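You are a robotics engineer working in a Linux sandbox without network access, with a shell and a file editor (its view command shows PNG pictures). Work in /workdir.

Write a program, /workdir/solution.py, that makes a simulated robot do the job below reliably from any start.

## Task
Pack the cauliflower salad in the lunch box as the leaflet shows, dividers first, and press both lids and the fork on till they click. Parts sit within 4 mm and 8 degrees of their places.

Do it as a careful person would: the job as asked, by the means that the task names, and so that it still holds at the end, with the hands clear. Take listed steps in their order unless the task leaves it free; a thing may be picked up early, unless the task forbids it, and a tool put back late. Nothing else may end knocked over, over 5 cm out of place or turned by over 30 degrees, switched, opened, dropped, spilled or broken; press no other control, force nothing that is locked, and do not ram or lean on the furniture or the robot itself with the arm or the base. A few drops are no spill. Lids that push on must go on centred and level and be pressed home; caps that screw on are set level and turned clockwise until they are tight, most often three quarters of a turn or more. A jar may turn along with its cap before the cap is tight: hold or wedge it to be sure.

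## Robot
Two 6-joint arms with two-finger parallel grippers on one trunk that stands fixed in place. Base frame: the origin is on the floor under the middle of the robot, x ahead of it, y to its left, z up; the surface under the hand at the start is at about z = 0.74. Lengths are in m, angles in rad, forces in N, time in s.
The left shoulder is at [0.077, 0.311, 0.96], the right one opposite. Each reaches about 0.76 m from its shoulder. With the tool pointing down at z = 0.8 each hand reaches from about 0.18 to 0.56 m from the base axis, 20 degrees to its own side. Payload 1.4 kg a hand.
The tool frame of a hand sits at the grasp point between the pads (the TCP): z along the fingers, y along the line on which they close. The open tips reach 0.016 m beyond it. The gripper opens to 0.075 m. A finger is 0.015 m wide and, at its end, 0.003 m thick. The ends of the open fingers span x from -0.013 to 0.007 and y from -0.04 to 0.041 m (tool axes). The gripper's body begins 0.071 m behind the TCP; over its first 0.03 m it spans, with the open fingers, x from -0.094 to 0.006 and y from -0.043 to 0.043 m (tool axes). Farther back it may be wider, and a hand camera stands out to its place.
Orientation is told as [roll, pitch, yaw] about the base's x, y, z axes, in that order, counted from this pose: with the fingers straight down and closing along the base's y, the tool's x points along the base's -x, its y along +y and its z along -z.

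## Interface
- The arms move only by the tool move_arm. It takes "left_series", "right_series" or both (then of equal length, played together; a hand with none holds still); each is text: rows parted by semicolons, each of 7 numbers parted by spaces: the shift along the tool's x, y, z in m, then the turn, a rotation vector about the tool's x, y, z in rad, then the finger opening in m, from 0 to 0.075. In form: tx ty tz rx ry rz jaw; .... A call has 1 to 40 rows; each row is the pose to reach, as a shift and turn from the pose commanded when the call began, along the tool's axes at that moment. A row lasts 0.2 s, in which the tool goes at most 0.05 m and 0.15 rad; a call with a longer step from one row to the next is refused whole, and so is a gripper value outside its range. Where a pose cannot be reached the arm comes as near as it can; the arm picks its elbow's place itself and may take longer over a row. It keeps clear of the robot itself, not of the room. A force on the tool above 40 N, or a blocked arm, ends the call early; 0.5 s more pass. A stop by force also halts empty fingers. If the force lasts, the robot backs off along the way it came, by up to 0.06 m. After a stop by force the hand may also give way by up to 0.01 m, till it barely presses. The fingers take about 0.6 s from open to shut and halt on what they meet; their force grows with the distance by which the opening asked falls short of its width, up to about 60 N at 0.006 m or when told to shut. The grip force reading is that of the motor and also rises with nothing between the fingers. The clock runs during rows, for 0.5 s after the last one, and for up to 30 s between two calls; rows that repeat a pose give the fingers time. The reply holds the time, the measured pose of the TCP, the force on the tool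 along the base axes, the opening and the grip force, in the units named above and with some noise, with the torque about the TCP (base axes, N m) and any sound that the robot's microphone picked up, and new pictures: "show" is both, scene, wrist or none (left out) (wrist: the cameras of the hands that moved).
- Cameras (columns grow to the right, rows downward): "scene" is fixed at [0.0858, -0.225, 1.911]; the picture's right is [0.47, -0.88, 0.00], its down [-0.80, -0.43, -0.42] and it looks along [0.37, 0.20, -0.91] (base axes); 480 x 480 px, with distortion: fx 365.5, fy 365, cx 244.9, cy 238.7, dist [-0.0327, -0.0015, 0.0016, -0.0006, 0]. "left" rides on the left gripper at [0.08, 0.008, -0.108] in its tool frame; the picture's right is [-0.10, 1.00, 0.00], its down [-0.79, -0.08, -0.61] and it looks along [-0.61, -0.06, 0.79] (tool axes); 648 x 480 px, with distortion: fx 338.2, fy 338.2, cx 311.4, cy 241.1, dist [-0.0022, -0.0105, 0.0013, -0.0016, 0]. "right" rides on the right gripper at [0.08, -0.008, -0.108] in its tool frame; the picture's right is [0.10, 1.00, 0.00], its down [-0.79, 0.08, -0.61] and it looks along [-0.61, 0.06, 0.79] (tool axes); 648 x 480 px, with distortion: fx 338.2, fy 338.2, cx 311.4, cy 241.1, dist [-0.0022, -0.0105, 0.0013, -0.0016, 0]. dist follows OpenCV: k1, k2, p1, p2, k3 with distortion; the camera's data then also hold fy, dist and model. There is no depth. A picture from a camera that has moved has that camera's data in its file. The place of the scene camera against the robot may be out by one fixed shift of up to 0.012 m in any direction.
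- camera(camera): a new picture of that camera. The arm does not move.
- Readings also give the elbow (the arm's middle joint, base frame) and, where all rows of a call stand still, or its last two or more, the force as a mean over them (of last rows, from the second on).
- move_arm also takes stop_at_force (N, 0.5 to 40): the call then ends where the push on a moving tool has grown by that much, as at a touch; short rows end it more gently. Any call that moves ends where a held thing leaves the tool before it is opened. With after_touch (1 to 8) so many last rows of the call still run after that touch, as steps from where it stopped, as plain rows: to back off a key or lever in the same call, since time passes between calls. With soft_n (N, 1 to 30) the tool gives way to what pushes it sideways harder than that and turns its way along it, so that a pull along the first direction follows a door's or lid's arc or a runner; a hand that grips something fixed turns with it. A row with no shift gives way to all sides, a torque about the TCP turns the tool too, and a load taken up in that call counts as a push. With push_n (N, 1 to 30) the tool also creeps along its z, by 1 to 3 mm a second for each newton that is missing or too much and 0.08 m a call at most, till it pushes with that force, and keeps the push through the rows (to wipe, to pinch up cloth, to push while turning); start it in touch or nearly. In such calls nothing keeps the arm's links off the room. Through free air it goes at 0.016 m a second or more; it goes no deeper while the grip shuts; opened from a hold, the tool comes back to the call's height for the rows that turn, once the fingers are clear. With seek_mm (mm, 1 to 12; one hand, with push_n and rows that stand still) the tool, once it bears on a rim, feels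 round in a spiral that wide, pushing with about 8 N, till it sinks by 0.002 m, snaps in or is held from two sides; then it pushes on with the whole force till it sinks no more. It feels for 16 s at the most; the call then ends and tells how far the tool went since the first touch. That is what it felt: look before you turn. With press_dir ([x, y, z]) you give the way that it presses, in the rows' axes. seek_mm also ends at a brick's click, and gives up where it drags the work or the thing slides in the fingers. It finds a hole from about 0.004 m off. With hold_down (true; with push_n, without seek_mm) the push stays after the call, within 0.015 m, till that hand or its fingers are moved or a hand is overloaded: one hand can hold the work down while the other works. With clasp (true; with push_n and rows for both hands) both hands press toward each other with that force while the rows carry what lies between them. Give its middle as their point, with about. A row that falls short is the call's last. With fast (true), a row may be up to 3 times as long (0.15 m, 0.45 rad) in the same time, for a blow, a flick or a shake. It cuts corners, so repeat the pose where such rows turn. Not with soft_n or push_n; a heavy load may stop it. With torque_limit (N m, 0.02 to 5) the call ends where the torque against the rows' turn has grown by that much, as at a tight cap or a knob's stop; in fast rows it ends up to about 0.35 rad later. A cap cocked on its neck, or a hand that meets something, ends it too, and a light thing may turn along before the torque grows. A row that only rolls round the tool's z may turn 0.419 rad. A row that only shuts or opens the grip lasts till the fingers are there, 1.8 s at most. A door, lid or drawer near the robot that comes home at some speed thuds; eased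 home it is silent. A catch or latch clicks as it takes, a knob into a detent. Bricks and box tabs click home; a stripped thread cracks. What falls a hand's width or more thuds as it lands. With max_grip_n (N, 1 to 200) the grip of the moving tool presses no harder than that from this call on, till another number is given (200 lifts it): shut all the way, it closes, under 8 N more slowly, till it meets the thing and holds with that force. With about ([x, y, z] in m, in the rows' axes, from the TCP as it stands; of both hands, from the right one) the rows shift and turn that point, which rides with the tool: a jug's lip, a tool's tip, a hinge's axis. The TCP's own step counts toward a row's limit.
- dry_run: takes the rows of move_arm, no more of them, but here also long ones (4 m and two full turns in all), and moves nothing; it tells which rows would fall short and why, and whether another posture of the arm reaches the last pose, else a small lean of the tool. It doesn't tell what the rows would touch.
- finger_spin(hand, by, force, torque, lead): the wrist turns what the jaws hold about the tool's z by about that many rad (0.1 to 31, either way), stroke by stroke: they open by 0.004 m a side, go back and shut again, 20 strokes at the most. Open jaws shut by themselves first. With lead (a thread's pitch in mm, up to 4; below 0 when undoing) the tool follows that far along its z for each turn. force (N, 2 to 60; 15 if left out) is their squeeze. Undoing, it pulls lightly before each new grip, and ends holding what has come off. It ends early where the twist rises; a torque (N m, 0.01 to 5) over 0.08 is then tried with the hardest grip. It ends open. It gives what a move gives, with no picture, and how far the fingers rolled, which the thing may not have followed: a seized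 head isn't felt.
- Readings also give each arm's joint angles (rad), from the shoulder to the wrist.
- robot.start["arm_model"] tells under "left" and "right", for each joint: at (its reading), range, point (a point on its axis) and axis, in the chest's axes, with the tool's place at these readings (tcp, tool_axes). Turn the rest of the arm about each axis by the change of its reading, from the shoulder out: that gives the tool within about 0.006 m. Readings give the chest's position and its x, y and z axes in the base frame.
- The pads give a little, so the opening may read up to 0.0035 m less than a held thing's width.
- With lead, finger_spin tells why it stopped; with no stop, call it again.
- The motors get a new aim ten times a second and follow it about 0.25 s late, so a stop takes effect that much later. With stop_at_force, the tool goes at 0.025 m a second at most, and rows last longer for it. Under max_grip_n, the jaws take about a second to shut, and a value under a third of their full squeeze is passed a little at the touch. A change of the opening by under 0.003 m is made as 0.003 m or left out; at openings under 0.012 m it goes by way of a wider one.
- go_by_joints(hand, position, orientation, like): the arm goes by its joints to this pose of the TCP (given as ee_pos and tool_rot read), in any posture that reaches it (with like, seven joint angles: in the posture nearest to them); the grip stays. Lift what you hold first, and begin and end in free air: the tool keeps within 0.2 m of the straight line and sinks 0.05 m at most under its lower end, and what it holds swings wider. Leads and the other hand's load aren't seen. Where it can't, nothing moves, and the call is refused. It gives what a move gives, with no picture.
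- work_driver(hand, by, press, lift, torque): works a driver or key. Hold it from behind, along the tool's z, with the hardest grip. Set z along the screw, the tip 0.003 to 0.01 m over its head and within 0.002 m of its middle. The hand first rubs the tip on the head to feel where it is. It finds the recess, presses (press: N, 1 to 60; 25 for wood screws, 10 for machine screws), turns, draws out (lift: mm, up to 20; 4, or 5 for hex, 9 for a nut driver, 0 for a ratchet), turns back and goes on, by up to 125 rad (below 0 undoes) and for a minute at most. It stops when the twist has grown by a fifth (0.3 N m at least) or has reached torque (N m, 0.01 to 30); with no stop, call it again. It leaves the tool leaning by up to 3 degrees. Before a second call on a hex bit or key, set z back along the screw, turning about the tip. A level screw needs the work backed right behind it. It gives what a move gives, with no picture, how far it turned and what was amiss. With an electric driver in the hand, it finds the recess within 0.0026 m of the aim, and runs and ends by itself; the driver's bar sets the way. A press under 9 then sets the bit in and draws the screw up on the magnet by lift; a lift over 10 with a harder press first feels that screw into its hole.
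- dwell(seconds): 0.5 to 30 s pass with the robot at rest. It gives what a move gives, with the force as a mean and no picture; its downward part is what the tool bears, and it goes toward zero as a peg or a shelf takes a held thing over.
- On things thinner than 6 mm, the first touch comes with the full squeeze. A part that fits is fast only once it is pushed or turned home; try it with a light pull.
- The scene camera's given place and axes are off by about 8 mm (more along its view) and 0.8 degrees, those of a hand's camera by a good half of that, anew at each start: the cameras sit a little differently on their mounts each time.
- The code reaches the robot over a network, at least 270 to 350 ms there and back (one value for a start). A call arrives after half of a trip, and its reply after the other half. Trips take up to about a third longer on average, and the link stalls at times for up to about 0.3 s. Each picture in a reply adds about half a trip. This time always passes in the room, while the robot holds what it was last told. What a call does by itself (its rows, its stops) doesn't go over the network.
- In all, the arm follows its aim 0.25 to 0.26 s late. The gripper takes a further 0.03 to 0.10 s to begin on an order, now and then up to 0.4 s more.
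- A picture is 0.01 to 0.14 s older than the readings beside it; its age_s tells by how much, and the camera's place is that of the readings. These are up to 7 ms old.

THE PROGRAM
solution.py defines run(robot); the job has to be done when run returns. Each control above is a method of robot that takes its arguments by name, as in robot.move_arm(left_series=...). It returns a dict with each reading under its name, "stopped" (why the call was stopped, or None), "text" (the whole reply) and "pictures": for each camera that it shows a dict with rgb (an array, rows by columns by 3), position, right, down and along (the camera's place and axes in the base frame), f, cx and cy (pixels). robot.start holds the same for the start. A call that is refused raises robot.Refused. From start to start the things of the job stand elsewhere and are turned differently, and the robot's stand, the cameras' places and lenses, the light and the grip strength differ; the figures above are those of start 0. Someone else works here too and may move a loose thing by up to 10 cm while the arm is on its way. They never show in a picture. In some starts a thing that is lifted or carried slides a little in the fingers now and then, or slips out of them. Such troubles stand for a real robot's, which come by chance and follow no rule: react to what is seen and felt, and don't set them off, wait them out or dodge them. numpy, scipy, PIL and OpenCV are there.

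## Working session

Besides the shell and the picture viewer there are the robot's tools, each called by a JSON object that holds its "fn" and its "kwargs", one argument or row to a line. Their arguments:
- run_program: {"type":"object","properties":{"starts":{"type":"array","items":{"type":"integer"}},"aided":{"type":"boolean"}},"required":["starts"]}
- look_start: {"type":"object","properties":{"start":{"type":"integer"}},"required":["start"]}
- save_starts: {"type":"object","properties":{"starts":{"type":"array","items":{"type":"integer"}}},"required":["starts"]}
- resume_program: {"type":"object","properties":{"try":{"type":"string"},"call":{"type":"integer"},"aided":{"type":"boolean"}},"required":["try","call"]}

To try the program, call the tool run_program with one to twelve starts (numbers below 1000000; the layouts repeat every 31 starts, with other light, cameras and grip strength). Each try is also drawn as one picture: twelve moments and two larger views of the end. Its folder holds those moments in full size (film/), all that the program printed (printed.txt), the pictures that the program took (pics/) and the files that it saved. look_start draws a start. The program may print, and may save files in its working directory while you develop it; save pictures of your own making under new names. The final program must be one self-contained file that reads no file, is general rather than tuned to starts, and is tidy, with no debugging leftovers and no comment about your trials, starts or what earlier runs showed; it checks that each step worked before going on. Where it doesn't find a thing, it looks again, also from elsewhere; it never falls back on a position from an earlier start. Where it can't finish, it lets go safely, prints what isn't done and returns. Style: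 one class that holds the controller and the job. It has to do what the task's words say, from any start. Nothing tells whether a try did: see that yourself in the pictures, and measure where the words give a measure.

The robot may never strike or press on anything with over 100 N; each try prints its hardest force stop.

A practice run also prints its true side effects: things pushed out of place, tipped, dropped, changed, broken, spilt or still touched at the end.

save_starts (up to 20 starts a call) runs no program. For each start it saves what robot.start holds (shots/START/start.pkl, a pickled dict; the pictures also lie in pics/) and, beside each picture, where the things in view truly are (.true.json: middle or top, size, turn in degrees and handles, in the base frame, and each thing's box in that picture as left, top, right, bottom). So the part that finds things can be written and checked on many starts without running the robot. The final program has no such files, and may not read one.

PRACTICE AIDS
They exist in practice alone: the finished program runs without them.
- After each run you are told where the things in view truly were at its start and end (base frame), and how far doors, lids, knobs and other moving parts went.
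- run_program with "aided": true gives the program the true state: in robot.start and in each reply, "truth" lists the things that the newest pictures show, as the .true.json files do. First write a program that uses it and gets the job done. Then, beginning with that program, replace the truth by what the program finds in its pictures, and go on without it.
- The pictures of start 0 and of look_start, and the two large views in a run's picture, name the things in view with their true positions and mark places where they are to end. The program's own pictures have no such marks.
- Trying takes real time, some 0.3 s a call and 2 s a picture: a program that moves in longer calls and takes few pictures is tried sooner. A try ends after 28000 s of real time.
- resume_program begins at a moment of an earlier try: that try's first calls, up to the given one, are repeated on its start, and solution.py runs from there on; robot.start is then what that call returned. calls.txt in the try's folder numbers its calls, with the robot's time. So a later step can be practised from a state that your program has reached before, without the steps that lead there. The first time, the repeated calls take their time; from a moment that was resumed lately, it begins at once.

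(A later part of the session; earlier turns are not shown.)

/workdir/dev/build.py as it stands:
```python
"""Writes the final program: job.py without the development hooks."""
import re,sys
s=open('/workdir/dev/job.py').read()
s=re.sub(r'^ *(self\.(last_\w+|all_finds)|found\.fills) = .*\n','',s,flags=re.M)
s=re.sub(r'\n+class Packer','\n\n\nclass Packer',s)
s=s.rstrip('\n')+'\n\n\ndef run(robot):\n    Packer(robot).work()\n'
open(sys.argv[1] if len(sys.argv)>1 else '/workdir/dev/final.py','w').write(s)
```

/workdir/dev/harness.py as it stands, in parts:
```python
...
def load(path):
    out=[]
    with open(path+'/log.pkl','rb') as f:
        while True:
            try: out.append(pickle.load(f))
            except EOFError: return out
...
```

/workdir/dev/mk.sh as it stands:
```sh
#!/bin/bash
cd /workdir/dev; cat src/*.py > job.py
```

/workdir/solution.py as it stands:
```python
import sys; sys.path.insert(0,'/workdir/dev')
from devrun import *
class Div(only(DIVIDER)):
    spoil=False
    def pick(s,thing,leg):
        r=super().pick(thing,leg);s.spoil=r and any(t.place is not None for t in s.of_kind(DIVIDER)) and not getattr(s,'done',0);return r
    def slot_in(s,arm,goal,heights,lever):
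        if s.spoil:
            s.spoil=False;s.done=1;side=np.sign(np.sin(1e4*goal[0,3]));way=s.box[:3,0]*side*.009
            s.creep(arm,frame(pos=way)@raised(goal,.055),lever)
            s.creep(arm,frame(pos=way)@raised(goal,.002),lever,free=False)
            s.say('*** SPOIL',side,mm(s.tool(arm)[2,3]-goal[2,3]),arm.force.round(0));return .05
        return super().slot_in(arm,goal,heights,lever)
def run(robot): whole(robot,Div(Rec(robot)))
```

```bash
cd /workdir/dev && ./mk.sh && python build.py && awk 'length>120{print FILENAME": "FNR": "length}' final.py; cat > s159.py <<'EOF'
from harness import *
L=load('../runs/054_start167');last=None
for n,(name,kw,r) in enumerate(L):
    b=[t for t in r.get('truth') or [] if t['name']=='lunch box']
    if b and (last is None or np.abs(np.array(b[0]['centre'])-last).max()>.002):
        last=np.array(b[0]['centre']);print(n,name,last,b[0]['yaw'])
EOF
python s159.py; sed -n '/def set_down/,/def release/p' final.py
```

```text
0 start [0.503 0.072 0.765] -90.0
26 move_arm [0.51  0.043 0.765] -90.0
128 move_arm [0.514 0.046 0.765] -89.0
139 move_arm [0.511 0.043 0.765] -89.0
    def set_down(self, arm, target, variant, index):
        """Lowers the held thing and lets it go. If it is held up over its place, it is lifted and offered anew."""
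        thing, kind = arm.held, arm.held.kind
        lever = length(apply(inverse(arm.grip), kind.edges)).max()
        nudges, slotted = kind.nudges if index is not None else [(0, 0)], kind is DIVIDER and index is not None
        for tries, nudge in enumerate(nudges):
            pose = shift(*nudge, 0 if index is None else kind.rest) @ variant
            goal = target @ pose @ arm.grip
            if tries:
                tool = self.tool(arm)
                self.creep(arm, raised(tool, goal[2, 3] + kind.descent[0] + 0.003 - tool[2, 3]), lever, free=False)
            elif not self.line_up(arm, goal, kind.descent[0], lever):
                break
            if not arm.slipped and index is not None:
                self.aim_over(arm, index, pose, lever, tries > 0 or slotted)
                target = self.seat(kind, index)
                goal = target @ pose @ arm.grip
            short = 1 if arm.slipped else (self.slot_in if slotted else self.lower)(arm, goal, kind.descent[1:], lever)
            if index is not None and not self.clicked and short < 0.011 and (short > 0.003 or kind.free):
                self.settle(arm, goal, lever, free=False)
                short = self.tool(arm)[2, 3] - goal[2, 3]
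            home = short < (0.003 if kind.press and tries < len(nudges) - 1 else 0.005)
            if kind is FORK and index is not None:      # it would roll over on the lip of its clip
                home &= abs((self.tool(arm) - goal)[:3, 3] @ target[:3, 1]) < 0.002
            if home and kind is POT_LID and index is not None and not arm.slipped and not self.clicked:
                self.check_grip(arm, self.look(arm))
                home = length((self.tool(arm) - goal)[:2, 3]) < 0.005
            if arm.slipped:
                break
            if home or self.clicked:
                self.release(arm)
                thing.pose = target @ level(0, 0, 0, yaw_of(variant))
                return True
            if slotted and tries and short < GATE - 0.012:      # it is askew in the fingers, and jams
                break
        self.shunned.append(goal)
        self.rise(arm, max(target[2, 3] + HOVER - thing.pose[2, 3], 0.03) if arm.held else HOVER)
        return False

    def release(self, arm):
```

```bash
cd /workdir/dev; ./mk.sh; python build.py; wc -l final.py; ls; cat sol_job.py; cat brief.sh; ls ../runs | tail -20
```

```text
2087 final.py
__pycache__
a.png
b.png
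ba0.02.pkl
ba1e-05.pkl
brief.sh
build.py
cal9.py
collect.py
data.py
devrun.py
e_.py
ed.py
final.py
harness.py
job.py
job_before_wrap.py
job_old.py
kin0.py
lagdata.py
layouts.json
leaf.py
leaf2.py
leaf3.py
leaf4.py
leafplane.pkl
lib.py
mk.sh
o1.txt
o2.txt
offers.pkl
pics.py
plain.py
plot.py
poses0.pkl
poses1.pkl
rp.py
s1.py
s10.py
s100.py
s101.py
s102.py
s103.py
s104.py
s105.py
s106.py
s107.py
s108.py
s109.py
s11.py
s110.py
s111.py
s112.py
s113.py
s114.py
s115.py
s116.py
s117.py
s118.py
s119.py
s12.py
s120.py
s121.py
s122.py
s123.py
s124.py
s125.py
s126.py
s127.py
s128.py
s129.py
s13.py
s130.py
s131.py
s132.py
s133.py
s134.py
s135.py
s136.py
s137.py
s138.py
s139.py
s14.py
s140.py
s141.py
s142.py
s15.py
s150.py
s151.py
s152.py
s153.py
s154.py
s155.py
s156.py
s157.py
s158.py
s159.py
s16.py
s17.py
s18.py
s19.py
s2.py
s20.py
s21.py
s22.py
s23.py
s24.py
s25.py
s26.py
s27.py
s28.py
s29.py
s3.py
s30.py
s31.py
s32.py
s33.py
s34.py
s35.py
s36.py
s37.py
s38.py
s39.py
s4.py
s40.py
s41.py
s42.py
s43.py
s44.py
s45.py
s46.py
s47.py
s48.py
s49.py
s5.py
s50.py
s51.py
s52.py
s53.py
s54.py
s55.py
s56.py
s57.py
s58.py
s59.py
s6.py
s60.py
s61.py
s62.py
s63.py
s64.py
s65.py
s66.py
s67.py
s68.py
s69.py
s7.py
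s70.py
s71.py
s72.py
s73.py
s74.py
s75.py
s76.py
s77.py
s8.py
s80.py
s81.py
s82.py
s83.py
s84.py
s85.py
s86.py
s87.py
s87b.py
s88.py
s89.py
s9.py
s90.py
s91.py
s92.py
s93.py
s94.py
s95.py
s96.py
s97.py
s98.py
s99.py
scenes0.png
scenes1.png
sight.pkl
sol_bias.py
sol_clean045.py
sol_div.py
sol_job.py
sol_offer.py
sol_turn.py
src
src_bak10
src_bak11
src_bak12
src_bak13
src_bak14
src_bak15
src_bak16
src_bak17
src_bak18
src_bak19
src_bak9
t1.py
t2.py
t3.py
t4.py
t5.py
t6.py
t7.py
t8.py
t9.py
vis.py
vw.py
import sys; sys.path.insert(0,'/workdir/dev')
from devrun import *
def run(robot): whole(robot)
#!/bin/bash
# compact view of a dev log
grep -v "grip sc\|confirm floret 3\|confirm cucumber 3" /workdir/runs/$1/printed.txt | grep -v "confirm.* e\[" | grep -v "down \[" | sed 's/cucumber chunk/cuc/; s/seen[0-9.]* d \[[^]]*\] //; s/ F \[.*//; s/ \+/ /g' | cut -c1-110
051_start162
051_start202
051_start47
051_start65
052_start156
052_start160
052_start162
052_start171
052_start47
052_start65
053_start156
053_start160
053_start171
053_start193
053_start202
053_start65
054_start160
054_start165
054_start167
054_start171
```

```bash
cd /workdir/dev; cp sol_job.py ../solution.py; cat devrun.py | head -220
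```

```text
"""Development runner: logs against the truth and keeps checkpoints."""
from job import *
from harness import *
import glob
NAMES={'floret':'raw floret','corn cup':'sweet corn cup','fork':'picnic fork'}
def mm(x): return np.round(np.asarray(x,float)*1e3,1).tolist()
def dg(x): return np.round(np.degrees(x),1).tolist()
class Dev(Packer):
    quiet=True
    def say(s,*a): print(s.robot.n,*a,flush=True)
    def look(s,arm):
        v=super().look(arm);v.n=s.robot.n
        for t in s.robot.truth or []:
            if t['name']=='lunch box': s.tbox=t
        pickle.dump((s.robot.n,arm.side,v.pose,s.tool(arm),s.box,[(t.kind.name,t.pose,t.place,t is arm.held) for t in s.things],arm.grip if arm.held else None,arm.greys[:20],arm.width),open('views.pkl','ab'))
        return v
    def true(s,thing):
        T=[t for t in s.robot.truth or [] if t['name']==NAMES.get(thing.kind.name,thing.kind.name)]
        return min(T,key=lambda t:length(t['centre']-middle_of(thing))) if T else None
    def err(s,thing):
        t=s.true(thing)
        return 'e%s t%d/%d'%(mm(middle_of(thing)-t['centre']),np.degrees(tilt_of(thing.pose)),t['tilt']) if t else ''
    def rel(s,thing):
        """estimated and true offset from the nearest place, in the box frame"""
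        t=s.true(thing);P=min(thing.kind.places,key=lambda P:length((s.box@P)[:3,3]-thing.pose[:3,3]));m=P[:3,3]+UP*thing.kind.height/2
        e=apply(inverse(s.box),middle_of(thing)[None])[0]-m;o='est%s t%d'%(mm(e),np.degrees(tilt_of(thing.pose)))
        if t and hasattr(s,'tbox'): o+=' TRUE%s t%d'%(mm(about(2,-yaw_of(s.box))@(np.array(t['centre'])-s.tbox['centre']+(0,0,.025))-m),t['tilt'])
        return o
    def confirm(s,thing,views,*a):
        before=thing.pose;r=super().confirm(thing,views,*a);f=s.last_confirm
        s.say('  confirm',thing.kind.name[:8],len(views),'sc%.2f seen%.2f'%(f.score,f.seen),'d',mm(f.pose[:3,3]-before[:3,3]),s.rel(thing) if s.in_box(middle_of(thing)) else s.err(thing));return r
    def follow_box(s,view):
        if s.covered(): s.say('  covered');return False
        b=s.box;r=super().follow_box(view);f=s.last_box
        if not s.quiet or not r: s.say('  box sh%.2f seen%.2f'%(f.share,f.seen),'d',mm(f.pose[:3,3]-b[:3,3]),dg(yaw_of(f.pose)-yaw_of(b)),'z',mm(f.pose[2,3]-TABLE),'e',mm(f.pose[:2,3]-s.tbox['centre'][:2]) if hasattr(s,'tbox') else '')
        return r
    def check_grip(s,arm,view):
        g=inverse(arm.grip);r=super().check_grip(arm,view);f=s.last_grip;d=offset(inverse(s.tool(arm))@f.pose,g)
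        s.say('  grip sc%.2f seen%.2f'%(f.score,f.seen),'w',mm(arm.width),'d',mm(d[:3]),dg(d[3:]),s.err(arm.held));return r
    def lower(s,arm,goal,heights,lever):
        r=super().lower(arm,goal,heights,lever);d=offset(s.tool(arm),goal)
        s.say('  down',mm(d[:3]),dg(d[3:]),'att',np.round(np.degrees(angles_of(goal))).tolist(),'F',arm.force.round(0).tolist());return r
    def line_up(s,arm,goal,entry,lever):
        r=super().line_up(arm,goal,entry,lever)
        if not r: s.say('  HELD UP',mm(offset(s.tool(arm),goal)[:3]),'F',arm.force.round(0).tolist())
        return r
    def release(s,arm):
        t=arm.held
        if s.in_box(middle_of(t)): s.say('  let go',s.rel(t).split(' TRUE')[0],'F',arm.force.round(0).tolist())
        super().release(arm)
    def pick(s,thing,leg):
        s.say('PICK',thing.kind.name,thing.pose[:2,3].round(3),leg.arm.side,*(('cost%.1f'%leg.cost,'direct' if leg.spot is None else leg.spot[:2,3].round(2)) if hasattr(leg,'cost') else ('TURN',)))
        r=super().pick(thing,leg)
        if not r: s.say('  PICK FAILED w',mm(leg.arm.width))
        return r
    def put(s,*a):
        r=super().put(*a)
        if not r: s.say('  PUT FAILED')
        return r
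    def press(s,thing):
        s.say('PRESS',thing.kind.name);s.last_force=None;super().press(thing);s.say('  pressed',s.last_force,s.clicked)
    def slide(s,thing,index,strokes):
        s.say('SLIDE',strokes.__name__,s.rel(thing));r=super().slide(thing,index,strokes)
        s.say('  slid to',s.rel(thing).split(' TRUE')[0]) if r else s.say('  NO SLIDE')
        return r
    def study(s,thing):
        s.say('STUDY',thing.kind.name,thing.pose[:2,3].round(3));super().study(thing);s.say('  studied',[round(float(f.score),2) for f in s.last_finds],s.rel(thing) if s.in_box(middle_of(thing)) else s.err(thing))
    def inspect(s,things):
        s.say('INSPECT',len(things));return super().inspect(things)
    def survey(s):
        s.say('SURVEY');super().survey();s.say('  missing',[(k.name,s.missing(k)) for k in STEPS if s.missing(k)],'unsure',[t.kind.name for t in s.things if not t.sure])
    def admit(s,finds,least):
        n=len(s.things);super().admit(finds,least)
        if n>3 and finds: s.say('  admit',[(f.kind.name[:6],round(float(f.score),2)) for f in finds if f.score>.15],[(t.kind.name,s.err(t)) for t in s.things[n:]])
    def plan(s,thing,place):
        r=super().plan(thing,place)
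        if r is None: s.say('NO PLAN',thing.kind.name,thing.pose[:3,3].round(3),dg(tilt_of(thing.pose)))
        return r
    def prepare(s):
        if s.box is None: super().prepare()
    def next_move(s,kind):
        s.save();return super().next_move(kind)
    def pack(s,kind):
        s.save();super().pack(kind);s.say('DONE',kind.name)
    def save(s):
        pickle.dump({k:v for k,v in s.__dict__.items() if k not in('robot','drops','stage') and not k.startswith(('last_','all_'))},open('ck%d.pkl'%s.robot.n,'wb'))
    @classmethod
    def resume(cls,robot,run,n):
        s=cls.__new__(cls);s.__dict__.update(pickle.load(open('/workdir/runs/%s/ck%d.pkl'%(run,n),'rb')));s.robot=Rec(robot);s.robot.n=n
        for t in s.things: t.kind=[k for k in STEPS if k.name==t.kind.name][0]
        s.shunned=getattr(s,'shunned',[]);s.clicked=False;s.refuted=[([k for k in STEPS if k.name==a.name][0],b) for a,b in getattr(s,'refuted',[])]
        for a in s.arms: a.slipped=False
        for t in s.things: t.doubted=getattr(t,'doubted',False)
        if run.startswith('013'):
            s.room=ROBOT_BODY+carried(s.board,[BOARD,LEAFLET,WALL])+s.room[5:]
            for t in s.of_kind(DIVIDER): t.pose,t.fast=s.seat(DIVIDER,t.place),True
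        return s
class Drop(Dev):
    """Practice only: opens the fingers at chosen moments. drops: {kind name: [stage or None for each carry]}"""
    drops={};stage=None
    def fumble(s,arm):
        s.say('*** DROP',arm.held.kind.name,s.stage,arm.held.pose[:3,3].round(3));s.stage=None
        Packer.play(s,arm,[arm.aim]*3,min(OPEN,arm.width+.012));Packer.play(s,arm,[arm.aim]*6,0.0)
    def pick(s,thing,leg):
        r=super().pick(thing,leg);todo=s.drops.get(thing.kind.name)
        s.stage=todo.pop(0) if r and todo else None
        if s.stage=='rise': s.fumble(leg.arm);return False
        return r
    def drive(s,arm,path,**o):
        if arm.held and isinstance(s.stage,float):
            super().drive(arm,path[:int(len(path)*s.stage)+1]);s.fumble(arm);return 'lost'
        return super().drive(arm,path,**o)
    def line_up(s,arm,goal,entry,lever):
        if arm.held and s.stage=='hover': s.fumble(arm)
        if arm.held and s.stage=='half': s.creep(arm,raised(goal,.035),lever);s.fumble(arm)
        return super().line_up(arm,goal,entry,lever)
def whole(robot,p=None):
    p=p or Dev(Rec(robot));t=time.time();c=time.process_time()
    p.work();p.say('END',int(time.time()-t),int(time.process_time()-c))
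def only(*kinds):
    class Part(Dev):
        def review(s): pass
        def pack(s,kind):
            if any(kind is k for k in kinds): super().pack(kind)
    return Part
class Bias(Dev):
    """Practice only: sets the first cucumbers down off their places."""
    bias=None;active=False
    def seat(s,kind,index):
        p=super().seat(kind,index)
        if kind is CUCUMBER and s.active and s.bias and index in s.bias: p=p@shift(*s.bias[index])
        return p
    def put(s,arm,spot,index):
        k=arm.held.kind;s.active=k is CUCUMBER and spot is None
        r=super().put(arm,spot,index)
        if s.active and r and s.bias and index in s.bias: s.say('*** BIAS',index,s.bias.pop(index))
        s.active=False
        return r
def _straighten(s,arm):
    s.say('STRAIGHTEN');Packer.straighten(s,arm);s.say('  straightened',bool(arm.held))
def _slot_in(s,arm,goal,heights,lever):
    z0=s.tool(arm)[2,3]-goal[2,3];r=Packer.slot_in(s,arm,goal,heights,lever)
    s.say('  SLOT from',mm(z0),'to',mm(r),'el%.2f'%arm.q[2],'F',arm.force.round(0).tolist());return r
Dev.straighten=_straighten;Dev.slot_in=_slot_in
def _straighten(s,arm):
    s.say('STRAIGHTEN');Packer.straighten(s,arm)
    if arm.held: Dev.look(s,arm);s.say('  straightened',s.err(arm.held),s.true(arm.held)['foot_top_z'])
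Dev.straighten=_straighten
```

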